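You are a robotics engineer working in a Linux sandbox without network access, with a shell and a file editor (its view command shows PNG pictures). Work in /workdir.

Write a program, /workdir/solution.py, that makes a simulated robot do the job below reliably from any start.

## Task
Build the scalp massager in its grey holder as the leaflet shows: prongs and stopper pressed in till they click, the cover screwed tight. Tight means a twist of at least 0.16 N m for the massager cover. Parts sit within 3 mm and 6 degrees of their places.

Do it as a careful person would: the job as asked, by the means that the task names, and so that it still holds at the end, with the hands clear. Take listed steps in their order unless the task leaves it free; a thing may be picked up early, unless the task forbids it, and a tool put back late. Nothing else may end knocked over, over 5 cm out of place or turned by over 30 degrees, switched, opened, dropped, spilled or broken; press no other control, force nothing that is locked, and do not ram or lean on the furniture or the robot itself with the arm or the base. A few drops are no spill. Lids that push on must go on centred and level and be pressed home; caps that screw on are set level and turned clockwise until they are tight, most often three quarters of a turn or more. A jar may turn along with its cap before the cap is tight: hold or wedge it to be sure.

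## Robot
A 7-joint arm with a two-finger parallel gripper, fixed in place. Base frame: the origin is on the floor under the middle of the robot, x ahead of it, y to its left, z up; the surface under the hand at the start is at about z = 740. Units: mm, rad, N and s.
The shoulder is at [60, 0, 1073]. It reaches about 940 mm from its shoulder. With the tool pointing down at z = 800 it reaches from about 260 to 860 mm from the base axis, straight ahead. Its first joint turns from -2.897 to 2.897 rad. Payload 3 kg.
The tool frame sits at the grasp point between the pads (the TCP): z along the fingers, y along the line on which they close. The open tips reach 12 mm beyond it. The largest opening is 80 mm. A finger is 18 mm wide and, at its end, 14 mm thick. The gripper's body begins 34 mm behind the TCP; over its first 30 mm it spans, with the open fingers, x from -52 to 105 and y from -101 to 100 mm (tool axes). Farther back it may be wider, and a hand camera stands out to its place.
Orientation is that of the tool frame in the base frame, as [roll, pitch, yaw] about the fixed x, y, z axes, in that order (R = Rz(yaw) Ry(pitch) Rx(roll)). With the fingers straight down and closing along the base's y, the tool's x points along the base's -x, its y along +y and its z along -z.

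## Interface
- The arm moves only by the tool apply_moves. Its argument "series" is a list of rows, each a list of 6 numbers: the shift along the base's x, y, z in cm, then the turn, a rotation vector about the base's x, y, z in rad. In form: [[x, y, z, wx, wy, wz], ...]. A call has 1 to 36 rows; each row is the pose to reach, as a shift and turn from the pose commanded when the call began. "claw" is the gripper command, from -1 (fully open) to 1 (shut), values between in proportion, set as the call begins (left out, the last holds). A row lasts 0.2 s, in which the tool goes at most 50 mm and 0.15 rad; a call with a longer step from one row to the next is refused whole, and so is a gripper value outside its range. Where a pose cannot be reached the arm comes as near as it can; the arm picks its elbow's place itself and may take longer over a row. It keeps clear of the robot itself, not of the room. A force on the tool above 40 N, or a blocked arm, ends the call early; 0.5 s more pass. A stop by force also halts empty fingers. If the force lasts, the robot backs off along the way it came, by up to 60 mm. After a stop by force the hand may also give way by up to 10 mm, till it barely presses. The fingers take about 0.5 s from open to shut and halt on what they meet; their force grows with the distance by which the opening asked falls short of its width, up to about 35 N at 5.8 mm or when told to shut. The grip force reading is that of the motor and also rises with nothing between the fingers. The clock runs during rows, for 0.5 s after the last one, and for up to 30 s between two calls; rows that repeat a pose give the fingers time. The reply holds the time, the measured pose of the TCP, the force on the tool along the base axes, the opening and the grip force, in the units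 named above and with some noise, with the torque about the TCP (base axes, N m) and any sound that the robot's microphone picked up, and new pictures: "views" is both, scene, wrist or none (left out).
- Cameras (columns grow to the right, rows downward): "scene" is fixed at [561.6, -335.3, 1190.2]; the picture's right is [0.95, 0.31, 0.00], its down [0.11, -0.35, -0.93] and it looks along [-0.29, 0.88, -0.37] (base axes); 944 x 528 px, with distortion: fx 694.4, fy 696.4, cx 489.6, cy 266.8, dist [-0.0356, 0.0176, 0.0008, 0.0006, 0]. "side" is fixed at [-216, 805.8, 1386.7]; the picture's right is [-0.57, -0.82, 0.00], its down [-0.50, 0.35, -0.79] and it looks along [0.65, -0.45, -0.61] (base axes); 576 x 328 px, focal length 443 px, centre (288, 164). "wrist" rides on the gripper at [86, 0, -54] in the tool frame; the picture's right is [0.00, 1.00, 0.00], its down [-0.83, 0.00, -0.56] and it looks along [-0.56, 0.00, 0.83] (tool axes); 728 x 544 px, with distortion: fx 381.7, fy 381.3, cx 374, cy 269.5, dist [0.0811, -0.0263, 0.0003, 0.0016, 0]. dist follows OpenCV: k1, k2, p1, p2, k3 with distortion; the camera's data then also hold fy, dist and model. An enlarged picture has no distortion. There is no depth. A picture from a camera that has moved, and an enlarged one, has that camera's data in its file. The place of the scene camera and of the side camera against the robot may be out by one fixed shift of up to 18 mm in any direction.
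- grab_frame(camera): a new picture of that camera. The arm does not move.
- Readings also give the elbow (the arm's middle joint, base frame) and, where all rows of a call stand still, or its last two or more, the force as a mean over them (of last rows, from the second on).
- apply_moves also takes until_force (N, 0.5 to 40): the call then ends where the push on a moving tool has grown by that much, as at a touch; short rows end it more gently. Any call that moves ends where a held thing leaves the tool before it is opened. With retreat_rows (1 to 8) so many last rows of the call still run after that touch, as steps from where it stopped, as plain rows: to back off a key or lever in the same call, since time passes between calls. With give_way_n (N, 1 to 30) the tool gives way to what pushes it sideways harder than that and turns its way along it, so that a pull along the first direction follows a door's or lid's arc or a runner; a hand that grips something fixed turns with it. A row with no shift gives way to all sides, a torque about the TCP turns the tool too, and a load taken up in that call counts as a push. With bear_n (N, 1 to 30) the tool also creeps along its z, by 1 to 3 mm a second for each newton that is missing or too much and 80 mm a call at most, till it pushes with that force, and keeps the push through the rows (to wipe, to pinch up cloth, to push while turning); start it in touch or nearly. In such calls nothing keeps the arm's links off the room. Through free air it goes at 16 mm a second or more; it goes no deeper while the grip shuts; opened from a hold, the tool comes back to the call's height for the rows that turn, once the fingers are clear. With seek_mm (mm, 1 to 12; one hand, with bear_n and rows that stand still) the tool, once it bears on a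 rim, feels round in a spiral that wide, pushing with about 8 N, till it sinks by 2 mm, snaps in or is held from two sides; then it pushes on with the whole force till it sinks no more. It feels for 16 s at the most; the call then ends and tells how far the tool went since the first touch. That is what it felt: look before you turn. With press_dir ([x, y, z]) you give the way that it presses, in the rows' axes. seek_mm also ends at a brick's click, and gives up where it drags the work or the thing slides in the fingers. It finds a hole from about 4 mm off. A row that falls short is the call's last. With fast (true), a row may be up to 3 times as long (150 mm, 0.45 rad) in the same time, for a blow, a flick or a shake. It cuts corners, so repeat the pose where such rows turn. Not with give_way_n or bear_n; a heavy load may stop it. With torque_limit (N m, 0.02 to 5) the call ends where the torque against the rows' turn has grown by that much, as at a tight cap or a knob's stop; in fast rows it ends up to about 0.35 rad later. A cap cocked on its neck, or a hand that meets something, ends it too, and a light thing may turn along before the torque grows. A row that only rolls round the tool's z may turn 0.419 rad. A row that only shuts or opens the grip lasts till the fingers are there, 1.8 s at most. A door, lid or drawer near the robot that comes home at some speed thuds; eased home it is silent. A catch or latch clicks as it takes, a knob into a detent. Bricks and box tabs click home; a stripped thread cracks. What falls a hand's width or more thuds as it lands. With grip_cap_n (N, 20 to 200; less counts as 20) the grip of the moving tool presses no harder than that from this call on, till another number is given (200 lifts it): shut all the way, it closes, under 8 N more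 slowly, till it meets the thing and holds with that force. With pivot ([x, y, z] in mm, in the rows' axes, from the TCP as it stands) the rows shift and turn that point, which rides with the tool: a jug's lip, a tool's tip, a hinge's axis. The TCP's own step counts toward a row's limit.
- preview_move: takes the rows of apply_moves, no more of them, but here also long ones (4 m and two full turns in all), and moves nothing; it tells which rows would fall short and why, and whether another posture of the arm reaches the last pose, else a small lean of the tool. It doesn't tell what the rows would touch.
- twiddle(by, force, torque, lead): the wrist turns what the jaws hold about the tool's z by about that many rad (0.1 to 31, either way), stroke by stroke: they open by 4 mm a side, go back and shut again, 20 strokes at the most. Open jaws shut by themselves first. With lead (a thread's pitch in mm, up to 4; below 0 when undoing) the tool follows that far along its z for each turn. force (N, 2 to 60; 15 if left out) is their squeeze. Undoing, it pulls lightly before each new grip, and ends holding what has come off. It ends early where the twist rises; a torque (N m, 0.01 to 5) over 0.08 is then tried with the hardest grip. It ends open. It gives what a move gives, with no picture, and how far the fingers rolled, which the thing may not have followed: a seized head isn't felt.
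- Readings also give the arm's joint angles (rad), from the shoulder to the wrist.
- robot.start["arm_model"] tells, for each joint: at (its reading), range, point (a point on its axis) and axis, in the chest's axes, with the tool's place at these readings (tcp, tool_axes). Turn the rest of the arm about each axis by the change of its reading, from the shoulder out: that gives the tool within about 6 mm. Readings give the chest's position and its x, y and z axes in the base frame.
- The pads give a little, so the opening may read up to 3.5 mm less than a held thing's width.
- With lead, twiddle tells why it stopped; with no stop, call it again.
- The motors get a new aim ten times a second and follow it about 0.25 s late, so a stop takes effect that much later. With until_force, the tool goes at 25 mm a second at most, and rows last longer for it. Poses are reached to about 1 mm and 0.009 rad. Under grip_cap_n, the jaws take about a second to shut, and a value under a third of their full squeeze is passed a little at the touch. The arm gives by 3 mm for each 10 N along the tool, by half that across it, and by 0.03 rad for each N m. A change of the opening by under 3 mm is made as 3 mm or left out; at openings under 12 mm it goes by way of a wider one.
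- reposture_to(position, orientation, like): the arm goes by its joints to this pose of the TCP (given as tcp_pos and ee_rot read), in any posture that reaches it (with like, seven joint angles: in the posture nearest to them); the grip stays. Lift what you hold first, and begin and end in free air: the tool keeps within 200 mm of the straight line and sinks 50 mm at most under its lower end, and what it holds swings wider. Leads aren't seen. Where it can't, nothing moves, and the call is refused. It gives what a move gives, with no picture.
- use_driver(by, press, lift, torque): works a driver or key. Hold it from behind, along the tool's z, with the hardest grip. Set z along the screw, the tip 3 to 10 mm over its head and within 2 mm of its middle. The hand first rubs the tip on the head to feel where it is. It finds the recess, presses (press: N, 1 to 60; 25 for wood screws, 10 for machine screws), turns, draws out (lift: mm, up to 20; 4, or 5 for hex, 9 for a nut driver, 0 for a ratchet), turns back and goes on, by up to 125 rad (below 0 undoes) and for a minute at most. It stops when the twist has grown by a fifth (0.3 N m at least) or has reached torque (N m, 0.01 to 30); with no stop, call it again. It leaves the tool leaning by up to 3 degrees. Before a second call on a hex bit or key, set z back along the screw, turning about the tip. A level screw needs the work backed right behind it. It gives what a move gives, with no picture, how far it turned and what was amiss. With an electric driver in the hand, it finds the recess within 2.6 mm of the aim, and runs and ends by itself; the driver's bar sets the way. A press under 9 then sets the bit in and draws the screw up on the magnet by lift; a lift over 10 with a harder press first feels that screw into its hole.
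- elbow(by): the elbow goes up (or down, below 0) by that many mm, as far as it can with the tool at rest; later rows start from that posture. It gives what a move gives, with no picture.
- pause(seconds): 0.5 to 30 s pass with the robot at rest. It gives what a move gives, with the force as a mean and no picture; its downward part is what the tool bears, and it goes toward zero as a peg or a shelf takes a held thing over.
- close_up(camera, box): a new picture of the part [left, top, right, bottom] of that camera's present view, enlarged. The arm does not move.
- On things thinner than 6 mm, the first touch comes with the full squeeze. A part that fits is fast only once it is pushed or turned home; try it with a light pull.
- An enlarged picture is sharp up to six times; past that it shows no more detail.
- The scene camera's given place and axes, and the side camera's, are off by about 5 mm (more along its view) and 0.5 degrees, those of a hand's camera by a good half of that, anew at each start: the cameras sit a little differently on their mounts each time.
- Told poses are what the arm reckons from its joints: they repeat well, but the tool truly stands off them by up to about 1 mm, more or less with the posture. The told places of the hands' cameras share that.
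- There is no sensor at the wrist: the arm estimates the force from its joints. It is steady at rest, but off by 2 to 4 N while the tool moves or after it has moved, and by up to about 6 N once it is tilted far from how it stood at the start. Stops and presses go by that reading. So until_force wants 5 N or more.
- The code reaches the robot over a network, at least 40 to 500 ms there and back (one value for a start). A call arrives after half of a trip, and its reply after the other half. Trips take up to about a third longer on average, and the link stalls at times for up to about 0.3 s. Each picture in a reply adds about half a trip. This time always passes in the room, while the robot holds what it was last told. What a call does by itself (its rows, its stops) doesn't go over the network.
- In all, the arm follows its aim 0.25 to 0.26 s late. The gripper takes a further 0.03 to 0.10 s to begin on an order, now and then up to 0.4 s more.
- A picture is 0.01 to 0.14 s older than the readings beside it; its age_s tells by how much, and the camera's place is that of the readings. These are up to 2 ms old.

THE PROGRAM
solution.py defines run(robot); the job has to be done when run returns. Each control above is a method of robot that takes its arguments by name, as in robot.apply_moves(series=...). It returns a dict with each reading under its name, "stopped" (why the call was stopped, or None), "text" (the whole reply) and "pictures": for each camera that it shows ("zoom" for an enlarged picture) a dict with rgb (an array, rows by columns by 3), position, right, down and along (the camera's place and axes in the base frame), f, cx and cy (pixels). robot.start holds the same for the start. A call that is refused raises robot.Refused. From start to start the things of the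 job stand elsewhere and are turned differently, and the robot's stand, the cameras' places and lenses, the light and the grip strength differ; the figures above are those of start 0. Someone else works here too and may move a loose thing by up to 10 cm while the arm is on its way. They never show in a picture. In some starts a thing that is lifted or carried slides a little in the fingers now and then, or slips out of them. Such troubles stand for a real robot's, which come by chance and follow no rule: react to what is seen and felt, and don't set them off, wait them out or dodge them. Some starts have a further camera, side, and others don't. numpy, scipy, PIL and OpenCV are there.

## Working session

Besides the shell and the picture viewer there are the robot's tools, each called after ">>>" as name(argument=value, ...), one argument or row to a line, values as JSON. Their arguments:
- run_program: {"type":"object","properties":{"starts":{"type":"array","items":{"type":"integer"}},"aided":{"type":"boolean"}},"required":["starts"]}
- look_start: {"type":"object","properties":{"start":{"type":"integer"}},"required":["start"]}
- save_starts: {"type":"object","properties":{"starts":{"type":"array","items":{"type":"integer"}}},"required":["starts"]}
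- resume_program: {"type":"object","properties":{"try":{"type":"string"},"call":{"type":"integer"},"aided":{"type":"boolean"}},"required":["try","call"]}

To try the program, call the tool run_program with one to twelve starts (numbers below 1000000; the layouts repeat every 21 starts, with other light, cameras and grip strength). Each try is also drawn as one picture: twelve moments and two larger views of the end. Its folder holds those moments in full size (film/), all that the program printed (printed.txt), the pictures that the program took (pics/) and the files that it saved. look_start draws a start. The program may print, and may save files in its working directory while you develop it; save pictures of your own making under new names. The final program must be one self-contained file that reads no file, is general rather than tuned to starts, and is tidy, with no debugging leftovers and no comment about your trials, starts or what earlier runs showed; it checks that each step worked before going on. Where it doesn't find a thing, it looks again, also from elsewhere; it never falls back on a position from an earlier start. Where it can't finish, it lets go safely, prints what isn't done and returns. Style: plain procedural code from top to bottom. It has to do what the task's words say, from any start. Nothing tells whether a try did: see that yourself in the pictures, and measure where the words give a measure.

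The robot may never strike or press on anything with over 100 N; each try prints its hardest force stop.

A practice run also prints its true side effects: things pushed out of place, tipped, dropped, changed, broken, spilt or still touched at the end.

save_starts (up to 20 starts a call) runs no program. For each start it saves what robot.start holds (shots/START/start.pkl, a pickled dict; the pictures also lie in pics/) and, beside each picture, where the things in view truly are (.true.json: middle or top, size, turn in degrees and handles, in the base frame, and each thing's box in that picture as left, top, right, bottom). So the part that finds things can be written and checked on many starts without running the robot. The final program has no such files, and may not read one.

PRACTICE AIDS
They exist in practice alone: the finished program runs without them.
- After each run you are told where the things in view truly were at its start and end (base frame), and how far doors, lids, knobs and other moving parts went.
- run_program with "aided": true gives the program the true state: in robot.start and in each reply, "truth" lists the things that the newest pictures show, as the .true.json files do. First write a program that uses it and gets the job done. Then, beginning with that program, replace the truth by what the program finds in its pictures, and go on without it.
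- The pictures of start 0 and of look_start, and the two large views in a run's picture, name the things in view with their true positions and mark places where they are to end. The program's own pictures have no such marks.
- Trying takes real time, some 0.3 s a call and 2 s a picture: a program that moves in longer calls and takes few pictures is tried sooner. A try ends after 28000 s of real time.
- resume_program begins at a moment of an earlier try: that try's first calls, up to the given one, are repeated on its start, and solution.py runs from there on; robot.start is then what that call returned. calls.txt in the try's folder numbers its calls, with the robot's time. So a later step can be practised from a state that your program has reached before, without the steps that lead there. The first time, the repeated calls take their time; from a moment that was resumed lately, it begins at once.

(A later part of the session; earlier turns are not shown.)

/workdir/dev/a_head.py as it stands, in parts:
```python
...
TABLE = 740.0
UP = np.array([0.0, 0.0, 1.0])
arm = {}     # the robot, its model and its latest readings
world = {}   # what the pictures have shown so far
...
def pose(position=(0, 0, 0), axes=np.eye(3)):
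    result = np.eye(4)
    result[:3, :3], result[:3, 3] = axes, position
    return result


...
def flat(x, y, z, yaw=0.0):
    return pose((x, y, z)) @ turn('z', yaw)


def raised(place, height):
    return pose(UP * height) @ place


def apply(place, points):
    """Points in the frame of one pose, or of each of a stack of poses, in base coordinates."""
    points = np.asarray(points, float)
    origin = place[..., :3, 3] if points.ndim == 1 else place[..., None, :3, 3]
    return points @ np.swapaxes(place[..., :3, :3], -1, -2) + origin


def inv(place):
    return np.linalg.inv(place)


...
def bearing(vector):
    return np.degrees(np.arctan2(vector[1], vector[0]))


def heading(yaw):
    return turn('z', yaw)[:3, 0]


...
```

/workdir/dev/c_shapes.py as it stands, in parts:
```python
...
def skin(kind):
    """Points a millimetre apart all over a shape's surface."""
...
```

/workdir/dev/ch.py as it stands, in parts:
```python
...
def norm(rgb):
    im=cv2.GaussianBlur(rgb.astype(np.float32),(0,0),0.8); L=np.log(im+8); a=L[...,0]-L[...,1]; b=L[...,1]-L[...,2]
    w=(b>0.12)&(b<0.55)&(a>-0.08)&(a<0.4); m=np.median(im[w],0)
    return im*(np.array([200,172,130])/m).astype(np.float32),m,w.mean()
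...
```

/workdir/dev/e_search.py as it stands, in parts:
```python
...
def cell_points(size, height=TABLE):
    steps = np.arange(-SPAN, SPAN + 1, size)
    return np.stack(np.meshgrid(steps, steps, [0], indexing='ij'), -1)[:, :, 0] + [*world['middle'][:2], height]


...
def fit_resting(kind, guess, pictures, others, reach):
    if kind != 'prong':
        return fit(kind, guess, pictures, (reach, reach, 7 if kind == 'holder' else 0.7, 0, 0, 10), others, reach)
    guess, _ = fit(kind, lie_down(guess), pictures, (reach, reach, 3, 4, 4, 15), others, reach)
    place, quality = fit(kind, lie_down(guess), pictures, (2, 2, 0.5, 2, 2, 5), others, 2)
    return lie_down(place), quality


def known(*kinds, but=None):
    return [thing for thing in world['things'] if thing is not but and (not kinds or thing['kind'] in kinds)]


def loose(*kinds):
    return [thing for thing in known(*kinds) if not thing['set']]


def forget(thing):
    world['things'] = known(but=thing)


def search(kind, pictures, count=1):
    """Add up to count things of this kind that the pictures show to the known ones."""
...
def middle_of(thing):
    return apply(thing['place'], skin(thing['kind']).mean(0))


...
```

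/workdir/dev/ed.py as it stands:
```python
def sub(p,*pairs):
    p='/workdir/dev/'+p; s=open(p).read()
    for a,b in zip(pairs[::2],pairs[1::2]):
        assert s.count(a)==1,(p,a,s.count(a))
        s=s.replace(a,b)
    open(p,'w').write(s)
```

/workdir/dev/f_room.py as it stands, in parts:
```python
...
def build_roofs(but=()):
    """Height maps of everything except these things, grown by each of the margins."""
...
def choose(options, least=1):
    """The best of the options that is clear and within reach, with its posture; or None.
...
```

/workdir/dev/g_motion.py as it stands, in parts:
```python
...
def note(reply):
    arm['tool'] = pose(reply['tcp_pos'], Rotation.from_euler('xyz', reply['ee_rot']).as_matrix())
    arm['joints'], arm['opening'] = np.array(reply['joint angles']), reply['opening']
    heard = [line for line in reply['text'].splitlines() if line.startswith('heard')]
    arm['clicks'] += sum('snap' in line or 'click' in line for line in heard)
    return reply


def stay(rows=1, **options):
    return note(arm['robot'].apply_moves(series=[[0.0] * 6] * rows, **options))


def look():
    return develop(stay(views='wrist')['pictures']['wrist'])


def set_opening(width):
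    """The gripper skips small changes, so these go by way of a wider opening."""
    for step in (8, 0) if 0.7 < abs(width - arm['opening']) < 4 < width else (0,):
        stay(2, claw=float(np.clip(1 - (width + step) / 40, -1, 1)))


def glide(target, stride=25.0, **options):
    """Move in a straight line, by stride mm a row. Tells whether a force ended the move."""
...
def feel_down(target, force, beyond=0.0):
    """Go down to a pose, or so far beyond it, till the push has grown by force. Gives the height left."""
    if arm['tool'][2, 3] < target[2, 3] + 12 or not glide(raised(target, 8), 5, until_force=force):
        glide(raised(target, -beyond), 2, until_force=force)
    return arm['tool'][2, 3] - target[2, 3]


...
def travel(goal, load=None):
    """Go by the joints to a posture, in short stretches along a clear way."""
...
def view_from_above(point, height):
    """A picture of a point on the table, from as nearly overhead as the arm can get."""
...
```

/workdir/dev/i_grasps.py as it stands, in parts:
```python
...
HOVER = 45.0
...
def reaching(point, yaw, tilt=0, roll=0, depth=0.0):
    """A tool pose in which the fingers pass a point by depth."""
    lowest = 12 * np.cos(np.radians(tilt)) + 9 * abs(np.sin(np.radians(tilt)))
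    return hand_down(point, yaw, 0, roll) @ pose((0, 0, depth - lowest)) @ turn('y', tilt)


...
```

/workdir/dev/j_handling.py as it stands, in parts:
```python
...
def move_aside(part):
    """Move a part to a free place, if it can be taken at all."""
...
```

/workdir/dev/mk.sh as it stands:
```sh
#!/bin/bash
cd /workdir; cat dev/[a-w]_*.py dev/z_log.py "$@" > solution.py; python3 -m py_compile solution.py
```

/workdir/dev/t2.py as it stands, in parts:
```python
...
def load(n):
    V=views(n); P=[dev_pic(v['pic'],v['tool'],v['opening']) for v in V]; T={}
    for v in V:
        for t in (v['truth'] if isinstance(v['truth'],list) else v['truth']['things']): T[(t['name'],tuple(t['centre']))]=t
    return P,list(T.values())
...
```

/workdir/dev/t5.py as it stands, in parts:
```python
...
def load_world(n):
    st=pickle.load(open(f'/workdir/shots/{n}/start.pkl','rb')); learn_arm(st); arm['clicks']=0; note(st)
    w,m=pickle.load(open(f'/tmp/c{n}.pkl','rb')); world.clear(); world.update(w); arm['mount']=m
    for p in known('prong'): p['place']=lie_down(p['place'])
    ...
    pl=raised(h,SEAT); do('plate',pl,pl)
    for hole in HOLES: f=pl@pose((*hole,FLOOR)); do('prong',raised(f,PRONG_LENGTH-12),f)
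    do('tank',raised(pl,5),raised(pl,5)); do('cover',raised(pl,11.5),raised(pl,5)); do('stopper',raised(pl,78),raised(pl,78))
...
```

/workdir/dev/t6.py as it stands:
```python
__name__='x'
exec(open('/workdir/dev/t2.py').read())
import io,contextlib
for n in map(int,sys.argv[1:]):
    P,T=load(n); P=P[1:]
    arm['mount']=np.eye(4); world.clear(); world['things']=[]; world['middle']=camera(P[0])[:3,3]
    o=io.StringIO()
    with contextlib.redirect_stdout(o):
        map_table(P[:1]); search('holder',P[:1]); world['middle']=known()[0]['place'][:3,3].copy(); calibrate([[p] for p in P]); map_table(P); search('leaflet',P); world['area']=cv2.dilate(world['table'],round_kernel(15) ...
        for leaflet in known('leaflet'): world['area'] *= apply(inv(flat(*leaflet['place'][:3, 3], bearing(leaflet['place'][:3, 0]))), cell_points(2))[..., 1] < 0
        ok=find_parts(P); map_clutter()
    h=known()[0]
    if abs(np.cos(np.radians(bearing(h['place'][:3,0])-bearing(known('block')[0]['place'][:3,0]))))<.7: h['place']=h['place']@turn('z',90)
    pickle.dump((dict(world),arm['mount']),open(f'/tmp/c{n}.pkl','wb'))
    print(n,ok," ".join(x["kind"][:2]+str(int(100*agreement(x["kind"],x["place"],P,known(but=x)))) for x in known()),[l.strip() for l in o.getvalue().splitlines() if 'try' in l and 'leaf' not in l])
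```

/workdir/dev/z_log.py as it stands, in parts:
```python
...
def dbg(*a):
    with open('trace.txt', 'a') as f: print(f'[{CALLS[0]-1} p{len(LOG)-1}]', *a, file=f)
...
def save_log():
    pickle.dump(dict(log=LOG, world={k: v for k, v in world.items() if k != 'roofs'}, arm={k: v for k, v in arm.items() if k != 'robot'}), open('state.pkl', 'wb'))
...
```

```bash
cd /workdir/dev && cat > t7.py <<'E'
__name__='x'
exec(open('/workdir/dev/t5.py').read())
def topmap(scale=1.0,half=330,extra=()):
    n=int(2*half*scale); im=np.full((n,n,3),235,np.uint8); c=world['middle'][:2]
    def uv(p): return np.c_[(c[1]-p[:,1])*scale+n/2,(c[0]-p[:,0])*scale+n/2].astype(int)
    g=cell_points(2); m=world['table']>0; u=uv(g[m]); ok=((u>=1)&(u<n-2)).all(1)
    for dx in range(int(2*scale)+1):
        for dy in range(int(2*scale)+1): im[np.minimum(u[ok,1]+dy,n-1),np.minimum(u[ok,0]+dx,n-1)]=(190,215,230)
    col=dict(holder=(90,90,90),plate=(255,255,255),prong=(200,80,200),tank=(0,140,255),cover=(60,150,60),stopper=(250,250,200),block=(120,160,190),leaflet=(255,200,200))
    for t in known():
        p=apply(t['place'],skin(t['kind'])); p=p[np.argsort(p[:,2])]; u=uv(p); ok=((u>=0)&(u<n-2)).all(1)
        sh=(0.6+0.4*np.clip((p[ok,2]-TABLE)/45,0,1))[:,None] if t['kind'] in('holder','block') else 1
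        for dx in range(int(np.ceil(scale))):
            for dy in range(int(np.ceil(scale))): im[np.minimum(u[ok,1]+dy,n-1),np.minimum(u[ok,0]+dx,n-1)]=np.array(col[t['kind']])*sh
    for p,cc in extra:
        u=uv(p); ok=((u>=0)&(u<n)).all(1); im[u[ok,1],u[ok,0]]=cc
    return im
if sys.argv[0].endswith('t7.py'):
    ims=[]
    for n in map(int,sys.argv[1:]):
        load_world(n); im=topmap(0.75); cv2.putText(im,str(n),(5,25),0,0.9,(0,0,0),2); ims.append(im)
    cv2.imwrite('/tmp/m.png',np.vstack([np.hstack(ims[k:k+4]) for k in range(0,len(ims),4)]))
E
python3 t7.py 0 1 4 5 6 8 9 12 13 15 17 18; (python3 t5.py 0 1 4 5 6 8 9 > /tmp/a.txt 2>&1 & python3 t5.py 12 13 14 15 16 17 18 19 > /tmp/b.txt 2>&1; wait); cat /tmp/a.txt /tmp/b.txt
```

```text
0 30 pl pr mv[(1,0) g5 c1 o23] pr pr[(1,24) g3 c3 o25] mv[(-1,-28) g2 c5 o29] pr[(-1,32) g2 c2 o25] STUCK [[426.0, 383.0, 752.0]] ta co st[0 g2 c1 o43]
1 70 boreNONE pl pr[(1,32) g3 c2 o25] mv[(-1,-28) g4 c5 o22] mv[(-1,0) g5 c1 o23] mv[(-1,0) g5 c1 o23] mv[(-1,0) g5 c1 o23] mv[(-1,0) g5 c1 o23] mv[(-1,0) g5 c1 o23] pr mv[0 g3 c7 o62] pr ta[-30 g5 c5 o43] co st[0 g2 c1 o43]
4 52 pl pr[(1,24) g3 c3 o25] mv[(-1,-14) g4 c2 o25] pr mv[(-1,0) g4 c5 o25] pr mv[(1,-14) g3 c4 o29] mv[(1,0) g5 c1 o23] mv[(1,0) g5 c1 o23] mv[(1,0) g5 c1 o23] mv[(1,0) g5 c1 o23] mv[(1,0) g5 c1 o23] ta co[30 g5 c5 o65] st[0 g2 c1 o43]
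5 29 pl pr[(1,24) g2 c3 o25] mv[(-1,0) g4 c3 o29] pr mv[0 g4 c6 o62] pr STUCK [[336.0, 335.0, 747.0], [507.0, 350.0, 752.0]] ta co st
6 53 pl mv[(1,0) g3 c2 o25] pr mv[(1,-14) g4 c4 o27] pr mv[(1,-14) g3 c4 o27] mv[(1,0) g5 c1 o23] mv[(1,0) g5 c1 o23] pr mv[0 g2 c6 o62] pr ta co st
8 25 pl pr mv[(1,0) g4 c1 o25] pr mv[(-1,-14) g2 c4 o25] pr STUCK [[377.0, 616.0, 747.0], [370.0, 587.0, 747.0]] ta co st
9 63 pl pr mv[(-1,0) g2 c1 o23] mv[(-1,0) g5 c1 o23] mv[(-1,0) g5 c1 o23] mv[(-1,0) g5 c1 o23] mv[(-1,0) g5 c1 o23] mv[(-1,0) g5 c1 o23] pr mv[(1,-14) g3 c4 o27] pr ta co st
12 18 pl pr[(-1,24) g3 c3 o25] mv[(-1,0) g5 c3 o29] pr STUCK [[556.0, 640.0, 747.0], [324.0, 629.0, 747.0], [617.0, 580.0, 747.0]] ta co[-30 g5 c5 o65] st[0 g2 c1 o43]
13 72 pl pr mv[(1,12) g2 c3 o23] mv[(1,0) g5 c1 o23] mv[(1,0) g5 c1 o23] mv[(1,0) g5 c1 o23] mv[(1,0) g5 c1 o23] mv[(1,0) g5 c1 o23] pr mv[(-1,0) g2 c5 o23] pr ta co[-30 g5 c5 o65] st
14 79 pl pr mv[(1,0) g4 c1 o23] mv[(1,0) g5 c1 o23] mv[(1,0) g5 c1 o23] mv[(1,0) g5 c1 o23] mv[(1,0) g5 c1 o23] mv[(1,0) g5 c1 o23] pr mv[(-1,-14) g3 c4 o29] pr ta[-30 g5 c5 o43] co st
15 22 pl pr mv[(-1,12) g1 c4 o23] pr mv[0 g1 c6 o62] pr mv[0 g3 c6 o62] pr ta[-42 g5 c6 o43] co st
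16 32 pl pr mv[(1,0) g4 c1 o25] pr mv[(1,0) g3 c1 o25] pr mv[(-1,0) g3 c1 o25] pr mv[(-1,-28) g2 c5 o22] pr[(-1,32) g2 c2 o25] ta co st[0 g2 c1 o43]
17 46 pl mv[(-1,0) g3 c1 o23] pr mv[(1,0) g4 c3 o29] pr mv[(1,24) g4 c10 o46] mv[(-1,0) g5 c1 o23] mv[(-1,0) g5 c1 o23] pr STUCK [[556.0, 303.0, 747.0], [452.0, 401.0, 747.0]] ta co st[0 g2 c1 o43]
18 18 pl pr mv[(1,-14) g3 c4 o29] pr STUCK [[463.0, 708.0, 747.0], [315.0, 472.0, 747.0]] ta co st
19 64 pl pr mv[(-1,0) g3 c1 o23] mv[(-1,0) g5 c1 o23] mv[(-1,0) g5 c1 o23] mv[(-1,0) g5 c1 o23] mv[(1,0) g5 c1 o23] mv[(1,0) g5 c1 o23] pr mv[(1,0) g4 c3 o29] pr ta co st
```

View /tmp/m.png

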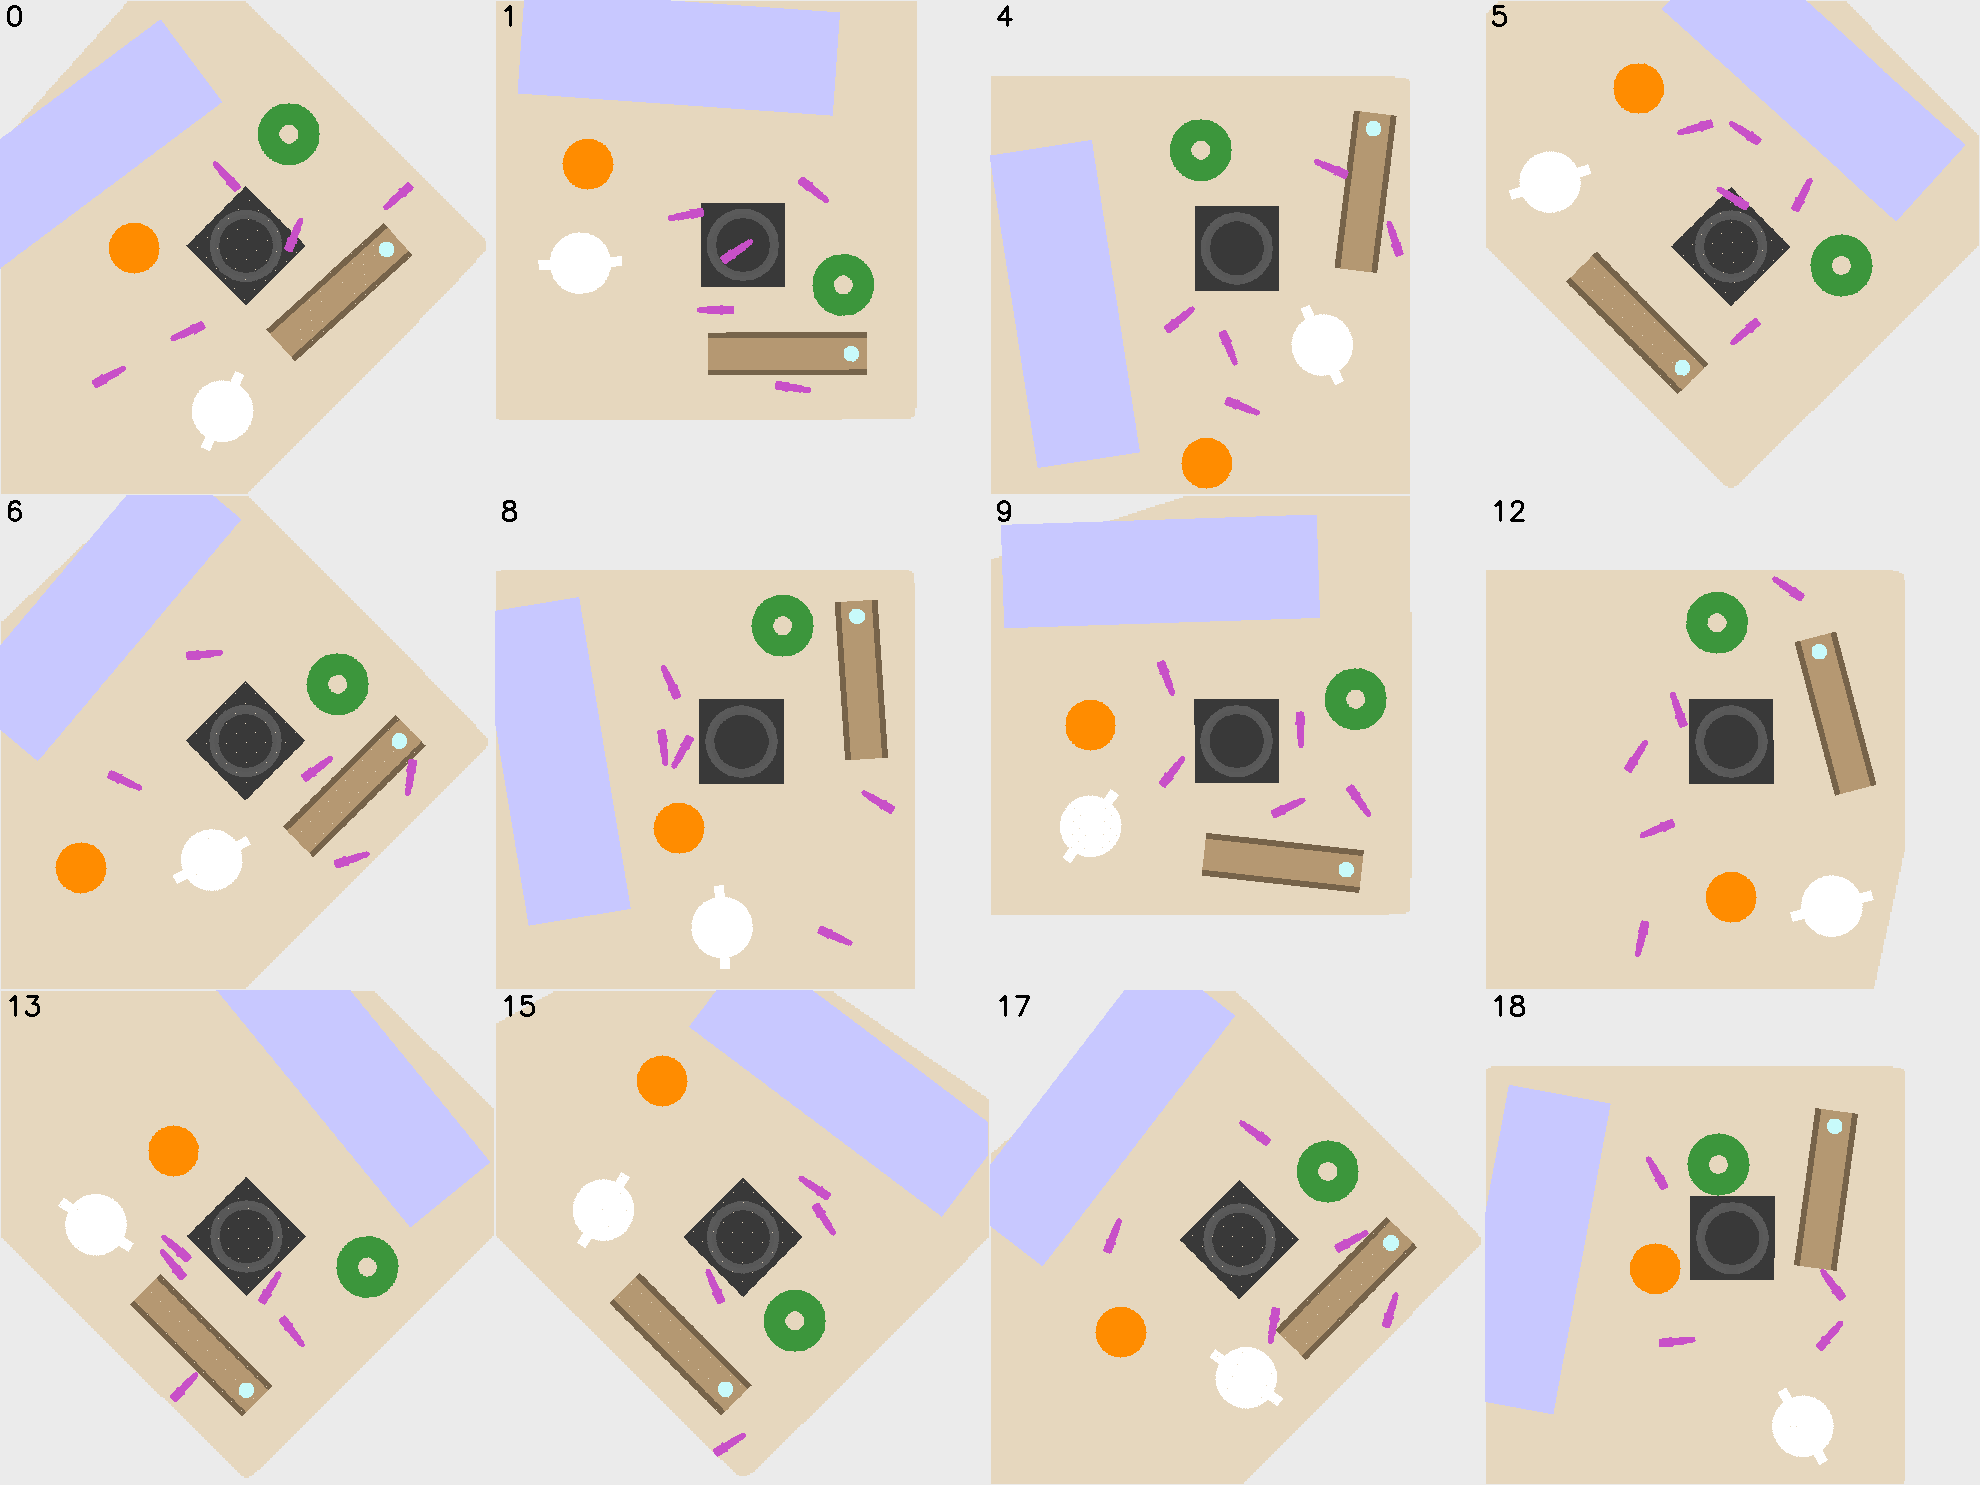

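```bash
cd /workdir/dev && sed -i 's/PRONG_LENGTH-12/PRONG_LENGTH-9/' t5.py && cat > z_res.py <<'E'

def restore(robot, d, k):
    st = pickle.load(open(f'/workdir/runs/{d}/state.pkl', 'rb')); l = st['log'][k]
    arm.update(st['arm']); arm.update(robot=robot, load=l['load'], mount=l['mount'], refused=[]); world.update(st['world']); world['things'] = l['things']
    note(robot.start); build_roofs()
E
cat > z_x1.py <<'E'

def run(robot):
    try:
        restore(robot, '025_start8', 9)
        P = sorted(loose('prong'), key=lambda p: np.linalg.norm(p['place'][:2, 3] - (454, 602)))
        outer = min(P, key=lambda p: np.linalg.norm(p['place'][:2, 3] - (377, 616)))
        inner = min(P, key=lambda p: np.linalg.norm(p['place'][:2, 3] - (370, 587)))
        free = min(P, key=lambda p: np.linalg.norm(p['place'][:2, 3] - (298, 323)))
        for prong, ang, dist, force, spin in ((free, 0, 40, 6, 0), (free, 180, 40, 6, 0), (free, 90, 20, 6, 0), (free, -45, 30, 6, 0), (free, 0, 1, 8, 40), (P[0], 0, 50, 4, 0), (outer, 0, 60, 6, 0), (inner, 0, 60, 6, 0)):
            p0 = prong['place']; way = heading(bearing(p0[:3, 2]) + ang)
            top = apply(p0, (0, 0, 0)) + UP * 7.1
            opts = [{'route': [raised(t, HOVER), t], 'opening': 0, 'cost': 0} for t in (reaching(top, bearing(p0[:3, 2]) + y) for y in (0, 180, 90, 270))]
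            build_roofs(but=[prong]); plan = choose(opts); build_roofs(); set_opening(0); travel(plan['joints'])
            p1, q = fit_resting('prong', p0, [look()], known(but=prong), 6)
            tool = p1 @ inv(p0) @ plan['route'][-1]
            left = feel_down(tool, 5, 3); t0 = arm['tool']; f0 = stay(2)['ft_force']
            glide(flat(*(t0[:3, 3] + dist * way), spin) @ pose(axes=t0[:3, :3]), 5, bear_n=force); f1 = stay(2)['ft_force']; t1 = arm['tool']
            glide(raised(arm['tool'], HOVER), 10)
            pic = look(); forget(prong); n = len(known()); search('prong', [pic]); 
            if len(known()) == n: dbg('lost'); continue
            prong['place'] = world['things'].pop()['place']; world['things'].append(prong)
            d = prong['place'][:3, 3] - p1[:3, 3]; ax = heading(bearing(p1[:3, 2]))
            print(ang, dist, force, spin, 'left', round(left, 1), f0, f1, 'dz', round(t1[2, 3] - t0[2, 3], 1), 'moved ax', round(d @ ax, 1), 'lat', round(d @ np.cross(UP, ax), 1), 'turn', round(bearing(prong['place'][:3, 2]) - bearing(p1[:3, 2]), 1))
    except Exception: print(traceback.format_exc()[-600:])
    finally: save_log()
E
python3 - <<'E'
import pickle
st=pickle.load(open('/workdir/runs/025_start8/state.pkl','rb'))
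for k,l in enumerate(st['log'][:14]): print(k,l['call'],l['by'],len(l['things']))
E
./mk.sh dev/z_res.py dev/z_x1.py; sed -n 25,45p ../runs/025_start8/calls.txt | cut -c1-100
```

```text
0 4 ['survey', 'find_holder', 'view_from_above'] 0
1 6 ['attempt', 'survey', 'turn_over_holder'] 1
2 9 ['attempt', 'survey', 'turn_over_holder'] 1
3 11 ['attempt', 'survey', 'view_from_above'] 1
4 13 ['attempt', 'survey', 'view_from_above'] 1
5 16 ['attempt', 'survey', 'view_from_above'] 1
6 18 ['attempt', 'survey', 'view_from_above'] 1
7 20 ['attempt', 'survey', 'turn_over_holder'] 12
8 23 ['attempt', 'survey', 'turn_over_holder'] 12
9 27 ['attempt', 'survey', 'turn_over_holder'] 12
10 29 ['clear_holder', 'review', 'view_from_above'] 12
11 31 ['fetch', 'review', 'view_from_above'] 12
12 34 ['fetch', 'take', 'line_up'] 12
13 42 ['place_plate', 'fetch', 'take'] 11
25 58.8 s reposture_to
26 61.6 s reposture_to
27 62.4 s apply_moves
28 65.4 s reposture_to
29 66.3 s apply_moves
30 68.2 s reposture_to
31 69.1 s apply_moves
32 71.0 s apply_moves
33 72.9 s reposture_to
34 73.8 s apply_moves
35 75.0 s apply_moves
36 76.3 s apply_moves
37 77.2 s apply_moves
38 78.0 s apply_moves
39 79.6 s apply_moves
40 81.3 s apply_moves
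41 82.6 s apply_moves
42 83.5 s apply_moves
43 85.6 s apply_moves
44 86.7 s reposture_to
45 89.1 s reposture_to
```

```bash
cd /workdir/dev && sed -i "s/'025_start8', 9/'025_start8', 10/" z_x1.py && ./mk.sh dev/z_res.py dev/z_x1.py
```

```text
(no output)
```

>>> resume_program(
  try="025_start8",
  call=29,
)

```text
start 8: the program ran to its end; ended at 197 s after 82 calls; force stops 1, the hardest at 44 N; side effects: none; picture: runs/026_start8/film.png
truly, at the start (base frame, mm): prong plate middle [133.0, 537.0, 747.0], turned 4.0 degrees; oil tank middle [265.0, 594.0, 776.0], turned -103.0 degrees; roller prong middle [461.0, 606.0, 746.0], turned 90.0 degrees; roller prong middle [120.0, 385.0, 746.0], turned -49.0 degrees; roller prong middle [301.0, 330.0, 746.0], turned -6.0 degrees; roller prong middle [372.0, 614.0, 746.0], turned 122.0 degrees; roller prong middle [366.0, 590.0, 746.0], turned 62.0 degrees; massager cover middle [535.0, 455.0, 774.0], turned -71.0 degrees; filler stopper middle [547.0, 355.0, 783.0], turned -176.0 degrees; prong block middle [462.0, 350.0, 760.0], turned 4.0 degrees; address label middle [-25.0, 463.0, 815.0], turned 0.0 degrees; balm tin middle [-45.0, 355.0, 750.0], turned 0.0 degrees; label feeder middle [-25.0, 506.0, 777.0], turned 0.0 degrees
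truly, at the end (base frame, mm): prong plate middle [133.0, 537.0, 747.0], turned 4.0 degrees; oil tank middle [265.0, 594.0, 776.0], turned -103.0 degrees; roller prong middle [462.0, 606.0, 746.0], turned 90.0 degrees; roller prong middle [120.0, 385.0, 746.0], turned -49.0 degrees; roller prong middle [303.0, 338.0, 746.0], turned 12.0 degrees; roller prong middle [359.0, 612.0, 746.0], turned 124.0 degrees; roller prong middle [380.0, 583.0, 746.0], turned 64.0 degrees; massager cover middle [535.0, 455.0, 774.0], turned -71.0 degrees; filler stopper middle [547.0, 355.0, 783.0], turned -176.0 degrees; prong block middle [462.0, 350.0, 760.0], turned 4.0 degrees; massager leaflet middle [350.0, 787.0, 873.0], turned 9.0 degrees
truly, parts that move: pink mailer right inner wall turns from 90 (shut) to 0 (open) degrees: 0 at the start, 0 to 0 on the way, 0 at the end
180 40 6 0 left 0.4 [0.6, 1.1, 0.9] [-1.9, -2.0, 4.1] dz -5.6 moved ax -4.9 lat 7.9 turn 8.5
90 20 6 0 left 0.4 [-0.4, -0.2, 1.1] [-0.5, 0.4, 6.3] dz -0.6 moved ax -1.8 lat 8.3 turn 6.5
-45 30 6 0 left 0.4 [0.5, -1.3, 2.1] [2.2, 1.2, 4.5] dz -0.4 moved ax 7.8 lat -13.7 turn 7.9
0 1 8 40 left 0.2 [0.1, -0.3, 2.1] [-1.4, -1.7, 11.3] dz -0.5 moved ax -1.4 lat 2.0 turn 9.8
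0 50 4 0 left 0.5 [0.5, -0.9, 1.4] [1.5, 3.3, 0.2] dz -9.0 moved ax -0.5 lat -0.1 turn -0.1
0 60 6 0 left 0.5 [0.5, 0.8, 0.4] [-0.7, -0.1, 0.2] dz -6.3 moved ax -18.6 lat 20.5 turn 37.5
```

```bash
cd /workdir/runs/026_start8; cat printed.txt; cat trace.txt | cut -c1-200; ls pics | grep png | tr '\n' ' '
```

```text
180 40 6 0 left 0.4 [0.6, 1.1, 0.9] [-1.9, -2.0, 4.1] dz -5.6 moved ax -4.9 lat 7.9 turn 8.5
90 20 6 0 left 0.4 [-0.4, -0.2, 1.1] [-0.5, 0.4, 6.3] dz -0.6 moved ax -1.8 lat 8.3 turn 6.5
-45 30 6 0 left 0.4 [0.5, -1.3, 2.1] [2.2, 1.2, 4.5] dz -0.4 moved ax 7.8 lat -13.7 turn 7.9
0 1 8 40 left 0.2 [0.1, -0.3, 2.1] [-1.4, -1.7, 11.3] dz -0.5 moved ax -1.4 lat 2.0 turn 9.8
0 50 4 0 left 0.5 [0.5, -0.9, 1.4] [1.5, 3.3, 0.2] dz -9.0 moved ax -0.5 lat -0.1 turn -0.1
0 60 6 0 left 0.5 [0.5, 0.8, 0.4] [-0.7, -0.1, 0.2] dz -6.3 moved ax -18.6 lat 20.5 turn 37.5
[10 p1]      try prong [282.7 319.9 747. ] 0.25 0.27
[10 p1] lost
[17 p2]    STOP stopped in row 9: the force on the tool passed its limit at 44 N (the  [-2. -2.  4.] op 0.0
[72 p13] lost
038_wrist.png 042_wrist.png 051_wrist.png 054_wrist.png 063_wrist.png 067_wrist.png 075_wrist.png 079_wrist.png 087_wrist.png 091_wrist.png 100_wrist.png 105_wrist.png 114_wrist.png 117_wrist.png 125_wrist.png 129_wrist.png 137_wrist.png 
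```

View /workdir/runs/026_start8/film.png

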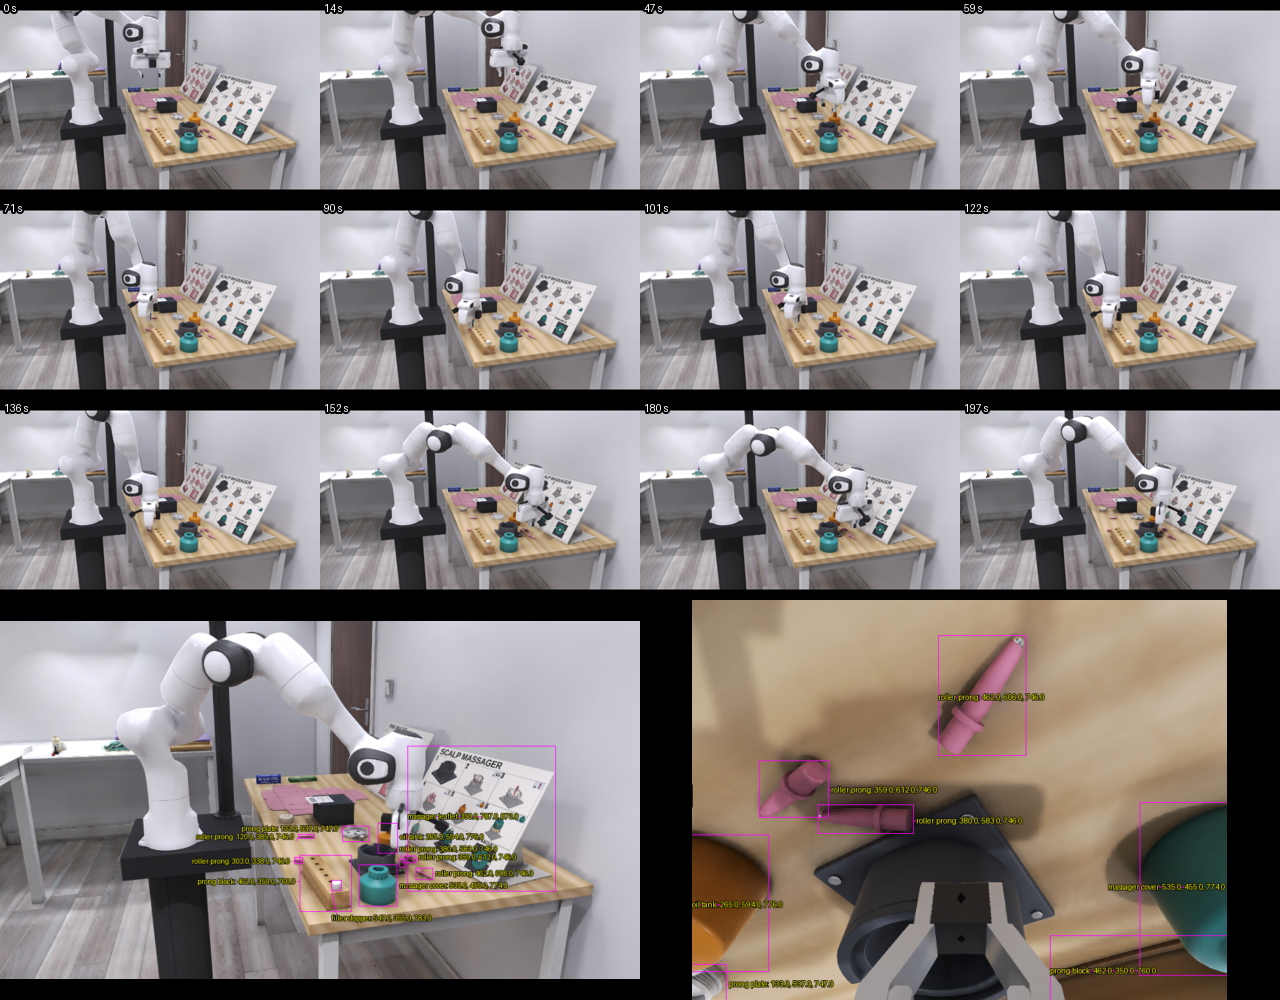

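```bash
cd /workdir/dev && cat > z_x1.py <<'E'

def again(prong, p1, tag):
    glide(raised(arm['tool'], HOVER), 10); forget(prong); build_roofs()
    pic = view_from_above(p1[:3, 3], 300); n = len(known()); search('prong', [pic])
    if len(known()) == n: dbg(tag, 'lost'); return
    prong['place'] = world['things'].pop()['place']; world['things'].append(prong)
    d = middle_of(prong) - middle_of({'kind': 'prong', 'place': p1}); ax = heading(bearing(p1[:3, 2]))
    dbg(tag, 'moved ax', round(d @ ax, 1), 'lat', round(d @ np.cross(UP, ax), 1), 'turn', round((bearing(prong['place'][:3, 2]) - bearing(p1[:3, 2]) + 180) % 360 - 180, 1))
def run(robot):
    try:
        restore(robot, '025_start8', 10)
        prong = min(loose('prong'), key=lambda p: np.linalg.norm(p['place'][:2, 3] - (298, 323)))
        for tilt, off in ((0, 0), (12, 4), (0, 5)):
            p0 = prong['place']; mid = apply(p0, (0, 0, -8)); mid[2] = TABLE
            opts = []
            for s in (1, -1):
                yaw = bearing(p0[:3, 2]) + 90 * s
                t = reaching(mid + off * heading(yaw), yaw, tilt)
                opts.append({'route': [raised(t, HOVER), t], 'opening': 62, 'cost': 0})
            build_roofs(but=[prong]); plan = choose(opts); build_roofs(); set_opening(62); travel(plan['joints'])
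            p1, q = fit_resting('prong', p0, [look()], known(but=prong), 6)
            tool = p1 @ inv(p0) @ plan['route'][-1]
            left = feel_down(tool, 6, 3); set_opening(0); g = arm['opening']; look(); t = arm['tool']
            glide(raised(t, 45), 8); stay(8); look(); g2 = arm['opening']; glide(t, 8); set_opening(62)
            again(prong, p1, f'lengthwise {tilt} {off} left {left:.1f} grip {g} {g2}')
        for ang, yaw, dist, height, off in ((180, 90, 40, 3, 0), (0, 90, 40, 1, 0), (90, 0, 25, 2, 0), (180, 0, 40, 3, 4), (20, 90, 40, 1, 0), (200, 90, 40, 2, 0), (-45, 0, 30, 2, 0), (-90, 0, 30, 2, 0)):
            p0 = prong['place']; b = bearing(p0[:3, 2]) + ang; way = heading(b)
            pts = apply(p0, skin('prong')); first = pts[(pts @ way).argmin()] if abs(np.cos(np.radians(ang))) > 0.8 else apply(p0, (0, 0, -3)) - 16 * way
            at = first - (5 + (15 if yaw else 9.5)) * way + off * heading(b + 90); at[2] = TABLE + height
            opts = [{'route': [raised(t, HOVER), t], 'opening': 0, 'cost': 0} for t in (reaching(at, b + yaw + y) for y in (0, 180))]
            build_roofs(); plan = choose(opts); set_opening(0); travel(plan['joints'])
            p1, q = fit_resting('prong', p0, [look()], known(but=prong), 6)
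            tool = p1 @ inv(p0) @ plan['route'][-1]
            left = feel_down(tool, 6); t0 = arm['tool']
            st = glide(pose((dist + 5) * way) @ tool, 3, until_force=10); look()
            glide(pose(-4 * way) @ arm['tool'], 4)
            again(prong, p1, f'push {ang} yaw {yaw} dist {dist} h {height} left {left:.1f} stopped {st}')
    except Exception: print(traceback.format_exc()[-600:])
    finally: save_log()
E
./mk.sh dev/z_res.py dev/z_x1.py
```

```text
(no output)
```

>>> resume_program(
  try="025_start8",
  call=29,
)

```text
start 8: the program ran to its end; ended at 165 s after 59 calls; force stops 0; side effects: none; picture: runs/027_start8/film.png
truly, at the start (base frame, mm): prong plate middle [133.0, 537.0, 747.0], turned 4.0 degrees; oil tank middle [265.0, 594.0, 776.0], turned -103.0 degrees; roller prong middle [461.0, 606.0, 746.0], turned 90.0 degrees; roller prong middle [120.0, 385.0, 746.0], turned -49.0 degrees; roller prong middle [301.0, 330.0, 746.0], turned -6.0 degrees; roller prong middle [372.0, 614.0, 746.0], turned 122.0 degrees; roller prong middle [366.0, 590.0, 746.0], turned 62.0 degrees; massager cover middle [535.0, 455.0, 774.0], turned -71.0 degrees; filler stopper middle [547.0, 355.0, 783.0], turned -176.0 degrees; prong block middle [462.0, 350.0, 760.0], turned 4.0 degrees; address label middle [-25.0, 463.0, 815.0], turned 0.0 degrees; balm tin middle [-45.0, 355.0, 750.0], turned 0.0 degrees; label feeder middle [-25.0, 506.0, 777.0], turned 0.0 degrees
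truly, at the end (base frame, mm): prong plate middle [133.0, 537.0, 747.0], turned 4.0 degrees; oil tank middle [265.0, 594.0, 776.0], turned -103.0 degrees; roller prong middle [461.0, 606.0, 746.0], turned 90.0 degrees; roller prong middle [120.0, 385.0, 746.0], turned -49.0 degrees; roller prong middle [325.0, 365.0, 746.0], turned -9.0 degrees; roller prong middle [372.0, 614.0, 746.0], turned 122.0 degrees; roller prong middle [366.0, 590.0, 746.0], turned 62.0 degrees; massager cover middle [535.0, 455.0, 774.0], turned -71.0 degrees; filler stopper middle [547.0, 355.0, 783.0], turned -176.0 degrees; prong block middle [462.0, 350.0, 760.0], turned 4.0 degrees; address label middle [-25.0, 463.0, 815.0], turned 0.0 degrees; balm tin middle [-45.0, 355.0, 750.0], turned 0.0 degrees; label feeder middle [-25.0, 506.0, 777.0], turned 0.0 degrees
truly, parts that move: pink mailer right inner wall turns from 90 (shut) to 0 (open) degrees: 0 at the start, 0 to 0 on the way, 0 at the end; pink mailer right wall top turns from 90 (shut) to 0 (open) degrees: 0 at the start, 0 to 0 on the way, 0 at the end
Traceback (most recent call last):
  File "solution.py", line 1642, in run
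    build_roofs(); plan = choose(opts); set_opening(0); travel(plan['joints'])
                                                               ~~~~^^^^^^^^^^
TypeError: 'NoneType' object is not subscriptable
```

```bash
cd /workdir/runs/027_start8; cat printed.txt; cat trace.txt | cut -c1-200; ls pics | grep png | tr '\n' ' '
```

```text
Traceback (most recent call last):
  File "solution.py", line 1642, in run
    build_roofs(); plan = choose(opts); set_opening(0); travel(plan['joints'])
                                                               ~~~~^^^^^^^^^^
TypeError: 'NoneType' object is not subscriptable

[15 p3] lengthwise 0 0 left 0.2 grip 47.9 47.9 moved ax -1.0 lat -0.7 turn 0.2
[31 p7] lengthwise 12 4 left 0.3 grip 47.9 47.9 moved ax -1.3 lat 0.9 turn -0.1
[33 p7]    posture off [-0.16  0.    0.16 -0.   -0.03  0.01  0.03] [ 1.3   0.08 -0.17  2.61 -0.15  0.63  0.21]
[47 p11] lengthwise 0 5 left 0.3 grip 47.9 47.9 moved ax -1.1 lat -0.4 turn 0.2
[58 p14] push 180 yaw 90 dist 40 h 3 left -0.3 stopped False moved ax -39.1 lat -0.8 turn -1.1
039_wrist.png 042_wrist.png 048_wrist.png 052_wrist.png 058_wrist.png 063_wrist.png 068_wrist.png 072_wrist.png 078_wrist.png 083_wrist.png 088_wrist.png 092_wrist.png 098_wrist.png 101_wrist.png 106_wrist.png 111_wrist.png 
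```

```bash
cd /workdir && ls runs | tail -3 && cd dev && python3 - <<'E'
exec(open('/workdir/dev/ed.py').read())
sub('z_x1.py',"for tilt, off in ((0, 0), (12, 4), (0, 5)):","move_aside(prong); prong = min(loose('prong'), key=lambda p: np.linalg.norm(p['place'][:2, 3] - arm['tool'][:2, 3]))\n        for tilt, off in ((22, 5.5),):",
"((180, 90, 40, 3, 0), (0, 90, 40, 1, 0), (90, 0, 25, 2, 0), (180, 0, 40, 3, 4), (20, 90, 40, 1, 0), (200, 90, 40, 2, 0), (-45, 0, 30, 2, 0), (-90, 0, 30, 2, 0))",
"((0, 90, 30, 1, 0), (180, 0, 30, 3, 4), (90, 0, 20, 2, 0), (-90, 0, 20, 4, 0), (20, 90, 30, 1, 0), (205, 90, 30, 2, 0), (0, 90, 25, 3, 0), (-45, 0, 25, 2, 0), (135, 90, 25, 2, 0))",
"plan = choose(opts); set_opening(0); travel(plan['joints'])","plan = choose(opts)\n            if plan is None: dbg('no plan', ang); continue\n            set_opening(0); travel(plan['joints'])")
E
./mk.sh dev/z_res.py dev/z_x1.py
```

```text
025_start8
026_start8
027_start8
```

>>> resume_program(
  try="025_start8",
  call=29,
)

```text
start 8: the program ran to its end; ended at 195 s after 78 calls; force stops 0; side effects: none; picture: runs/028_start8/film.png
truly, at the start (base frame, mm): prong plate middle [133.0, 537.0, 747.0], turned 4.0 degrees; oil tank middle [265.0, 594.0, 776.0], turned -103.0 degrees; roller prong middle [461.0, 606.0, 746.0], turned 90.0 degrees; roller prong middle [120.0, 385.0, 746.0], turned -49.0 degrees; roller prong middle [301.0, 330.0, 746.0], turned -6.0 degrees; roller prong middle [372.0, 614.0, 746.0], turned 122.0 degrees; roller prong middle [366.0, 590.0, 746.0], turned 62.0 degrees; massager cover middle [535.0, 455.0, 774.0], turned -71.0 degrees; filler stopper middle [547.0, 355.0, 783.0], turned -176.0 degrees; prong block middle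 [462.0, 350.0, 760.0], turned 4.0 degrees; address label middle [-25.0, 463.0, 815.0], turned 0.0 degrees; balm tin middle [-45.0, 355.0, 750.0], turned 0.0 degrees; label feeder middle [-25.0, 506.0, 777.0], turned 0.0 degrees
truly, at the end (base frame, mm): prong plate middle [133.0, 537.0, 747.0], turned 4.0 degrees; oil tank middle [265.0, 594.0, 776.0], turned -103.0 degrees; roller prong middle [461.0, 606.0, 746.0], turned 90.0 degrees; roller prong middle [120.0, 385.0, 746.0], turned -49.0 degrees; roller prong middle [237.0, 515.0, 746.0], turned -83.0 degrees; roller prong middle [372.0, 614.0, 746.0], turned 122.0 degrees; roller prong middle [366.0, 590.0, 746.0], turned 62.0 degrees; massager cover middle [535.0, 455.0, 774.0], turned -71.0 degrees; filler stopper middle [547.0, 355.0, 783.0], turned -176.0 degrees; address label middle [-25.0, 463.0, 815.0], turned 0.0 degrees; label feeder middle [-25.0, 506.0, 777.0], turned 0.0 degrees; balm tin middle [-45.0, 355.0, 750.0], turned 0.0 degrees; massager leaflet middle [350.0, 787.0, 873.0], turned 9.0 degrees; pink mailer right inner wall middle [-137.0, 439.0, 741.0], turned to 0.0 degrees (shut 90.0, open 0.0); prong block middle [462.0, 350.0, 760.0], turned 4.0 degrees; pink mailer right wall top middle [-169.0, 439.0, 741.0], turned to 0.0 degrees (shut 90.0, open 0.0)
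truly, parts that move: pink mailer right inner wall turns from 90 (shut) to 0 (open) degrees: 0 at the start, 0 to 0 on the way, 0 at the end; pink mailer right wall top turns from 90 (shut) to 0 (open) degrees: 0 at the start, 0 to 0 on the way, 0 at the end; pink mailer right outer wall turns from 90 (shut) to 0 (open) degrees: -0 at the start, -0 to -0 on the way, -0 at the end
```

```bash
cd /workdir/runs/$(ls /workdir/runs | tail -1); pwd; cat printed.txt; cat trace.txt | cut -c1-200
```

```text
/workdir/runs/028_start8
[0 p-1] move aside prong [297.8, 323.2, 747.0] lean 83.1 yaw -120.7 (-1, 0) 5 23
[3 p0]   hover prong [297.8, 323.2, 747.0] lean 83.1 yaw -120.7 -> [297.4, 323.4, 747.0] lean 83.1 yaw -120.9 1.0
[10 p0]   grip 9.9 left 0.0 off [ 0.8 -0.5 -0. ]
[11 p1]   held [297.4, 323.4, 747.0] lean 83.1 yaw -120.9 -> [297.5, 323.3, 747.0] lean 83.1 yaw -119.5 0.71
[15 p1]   parked [247.4, 434.7, 746.9] lean 83.0 yaw -120.0 left 0.0
[32 p5] lengthwise 22 5.5 left 0.2 grip 0.0 0.0 moved ax -26.6 lat -50.9 turn -17.4
[43 p8] push 0 yaw 90 dist 30 h 1 left 0.0 stopped False moved ax 29.7 lat 2.4 turn 2.6
[55 p11] push 180 yaw 0 dist 30 h 3 left 0.0 stopped False moved ax -29.8 lat 0.5 turn -0.5
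[55 p11] no plan 90
[67 p14] push -90 yaw 0 dist 20 h 4 left 0.0 stopped False moved ax -1.3 lat -9.5 turn -3.7
[67 p14] no plan 20
[78 p17] push 205 yaw 90 dist 30 h 2 left 1.0 stopped False moved ax -28.4 lat -0.3 turn -27.5
[78 p17] no plan 0
[78 p17] no plan -45
[78 p17] no plan 135
```

```bash
cd /workdir/dev; (python3 t5.py 1 4 9 13 > /tmp/a.txt 2>&1 & python3 t5.py 14 17 19 6 > /tmp/b.txt 2>&1; wait); cat /tmp/a.txt /tmp/b.txt; python3 - <<'E'
import json,glob
for f in glob.glob('/workdir/shots/1/pics/*scene*.true.json'):
    t=json.load(open(f)); t=t if isinstance(t,list) else t['things']
    for x in t:
        if 'roller' in x['name']: print(x.get('centre'), {k:v for k,v in x.items() if k not in('centre','name','box')})
E
```

```text
1 26 boreNONE pl pr[(1,32) g3 c2 o25] mv[(-1,-28) g4 c5 o22] pr mv[0 g3 c7 o62] pr mv[0 g2 c7 o62] pr STUCK [[887.0, -120.0, 747.0]] ta[-30 g5 c5 o43] co st[0 g2 c1 o43]
4 26 pl pr[(1,24) g3 c3 o25] mv[(-1,-14) g4 c2 o25] pr mv[(-1,0) g4 c5 o25] pr mv[(1,-14) g3 c4 o29] pr mv[(-1,12) g3 c7 o17] pr ta co[30 g5 c5 o65] st[0 g2 c1 o43]
9 26 pl pr mv[(-1,0) g2 c1 o23] pr mv[(1,-14) g3 c4 o27] pr mv[0 g2 c6 o62] pr STUCK [[782.0, -64.0, 747.0]] ta co st
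13 30 pl pr mv[(1,12) g2 c3 o23] pr mv[(-1,0) g2 c5 o23] pr mv[0 g2 c6 o62] pr mv[0 g2 c6 o62] pr ta co[-30 g5 c5 o65] st
14 23 pl pr pr mv[(-1,-14) g3 c4 o29] pr mv[(-1,-14) g4 c6 o25] pr mv[(-1,-28) g2 c5 o27] pr ta[-30 g5 c5 o43] co st
17 29 pl mv[(-1,0) g3 c1 o23] pr mv[(1,0) g4 c3 o29] pr mv[(1,24) g4 c10 o46] pr STUCK [[556.0, 303.0, 747.0], [452.0, 401.0, 747.0]] ta co st[0 g2 c1 o43]
19 30 pl pr mv[(-1,0) g3 c1 o23] pr mv[(1,0) g4 c3 o29] pr mv[(-1,-42) g4 c8 o25] pr mv[(1,32) g3 c8 o36] pr ta co st
6 33 pl mv[(1,0) g3 c2 o25] pr mv[(1,-14) g4 c4 o27] pr mv[(1,-14) g3 c4 o27] pr mv[0 g2 c6 o62] pr STUCK [[376.0, 367.0, 747.0]] ta co st
[849.0, 48.0, 747.0] {'size': [14.0, 14.0, 49.0], 'yaw': 151.0, 'tilt': 79, 'foot_top_z': [734.0, 760.0]}
[620.0, -98.0, 746.0] {'size': [14.0, 14.0, 49.0], 'yaw': -34.0, 'tilt': 83, 'foot_top_z': [734.0, 758.0]}
[882.0, -126.0, 746.0] {'size': [14.0, 14.0, 49.0], 'yaw': 167.0, 'tilt': 83, 'foot_top_z': [734.0, 758.0]}
[724.0, 8.0, 746.0] {'size': [14.0, 14.0, 49.0], 'yaw': 155.0, 'tilt': 83, 'foot_top_z': [734.0, 758.0]}
```

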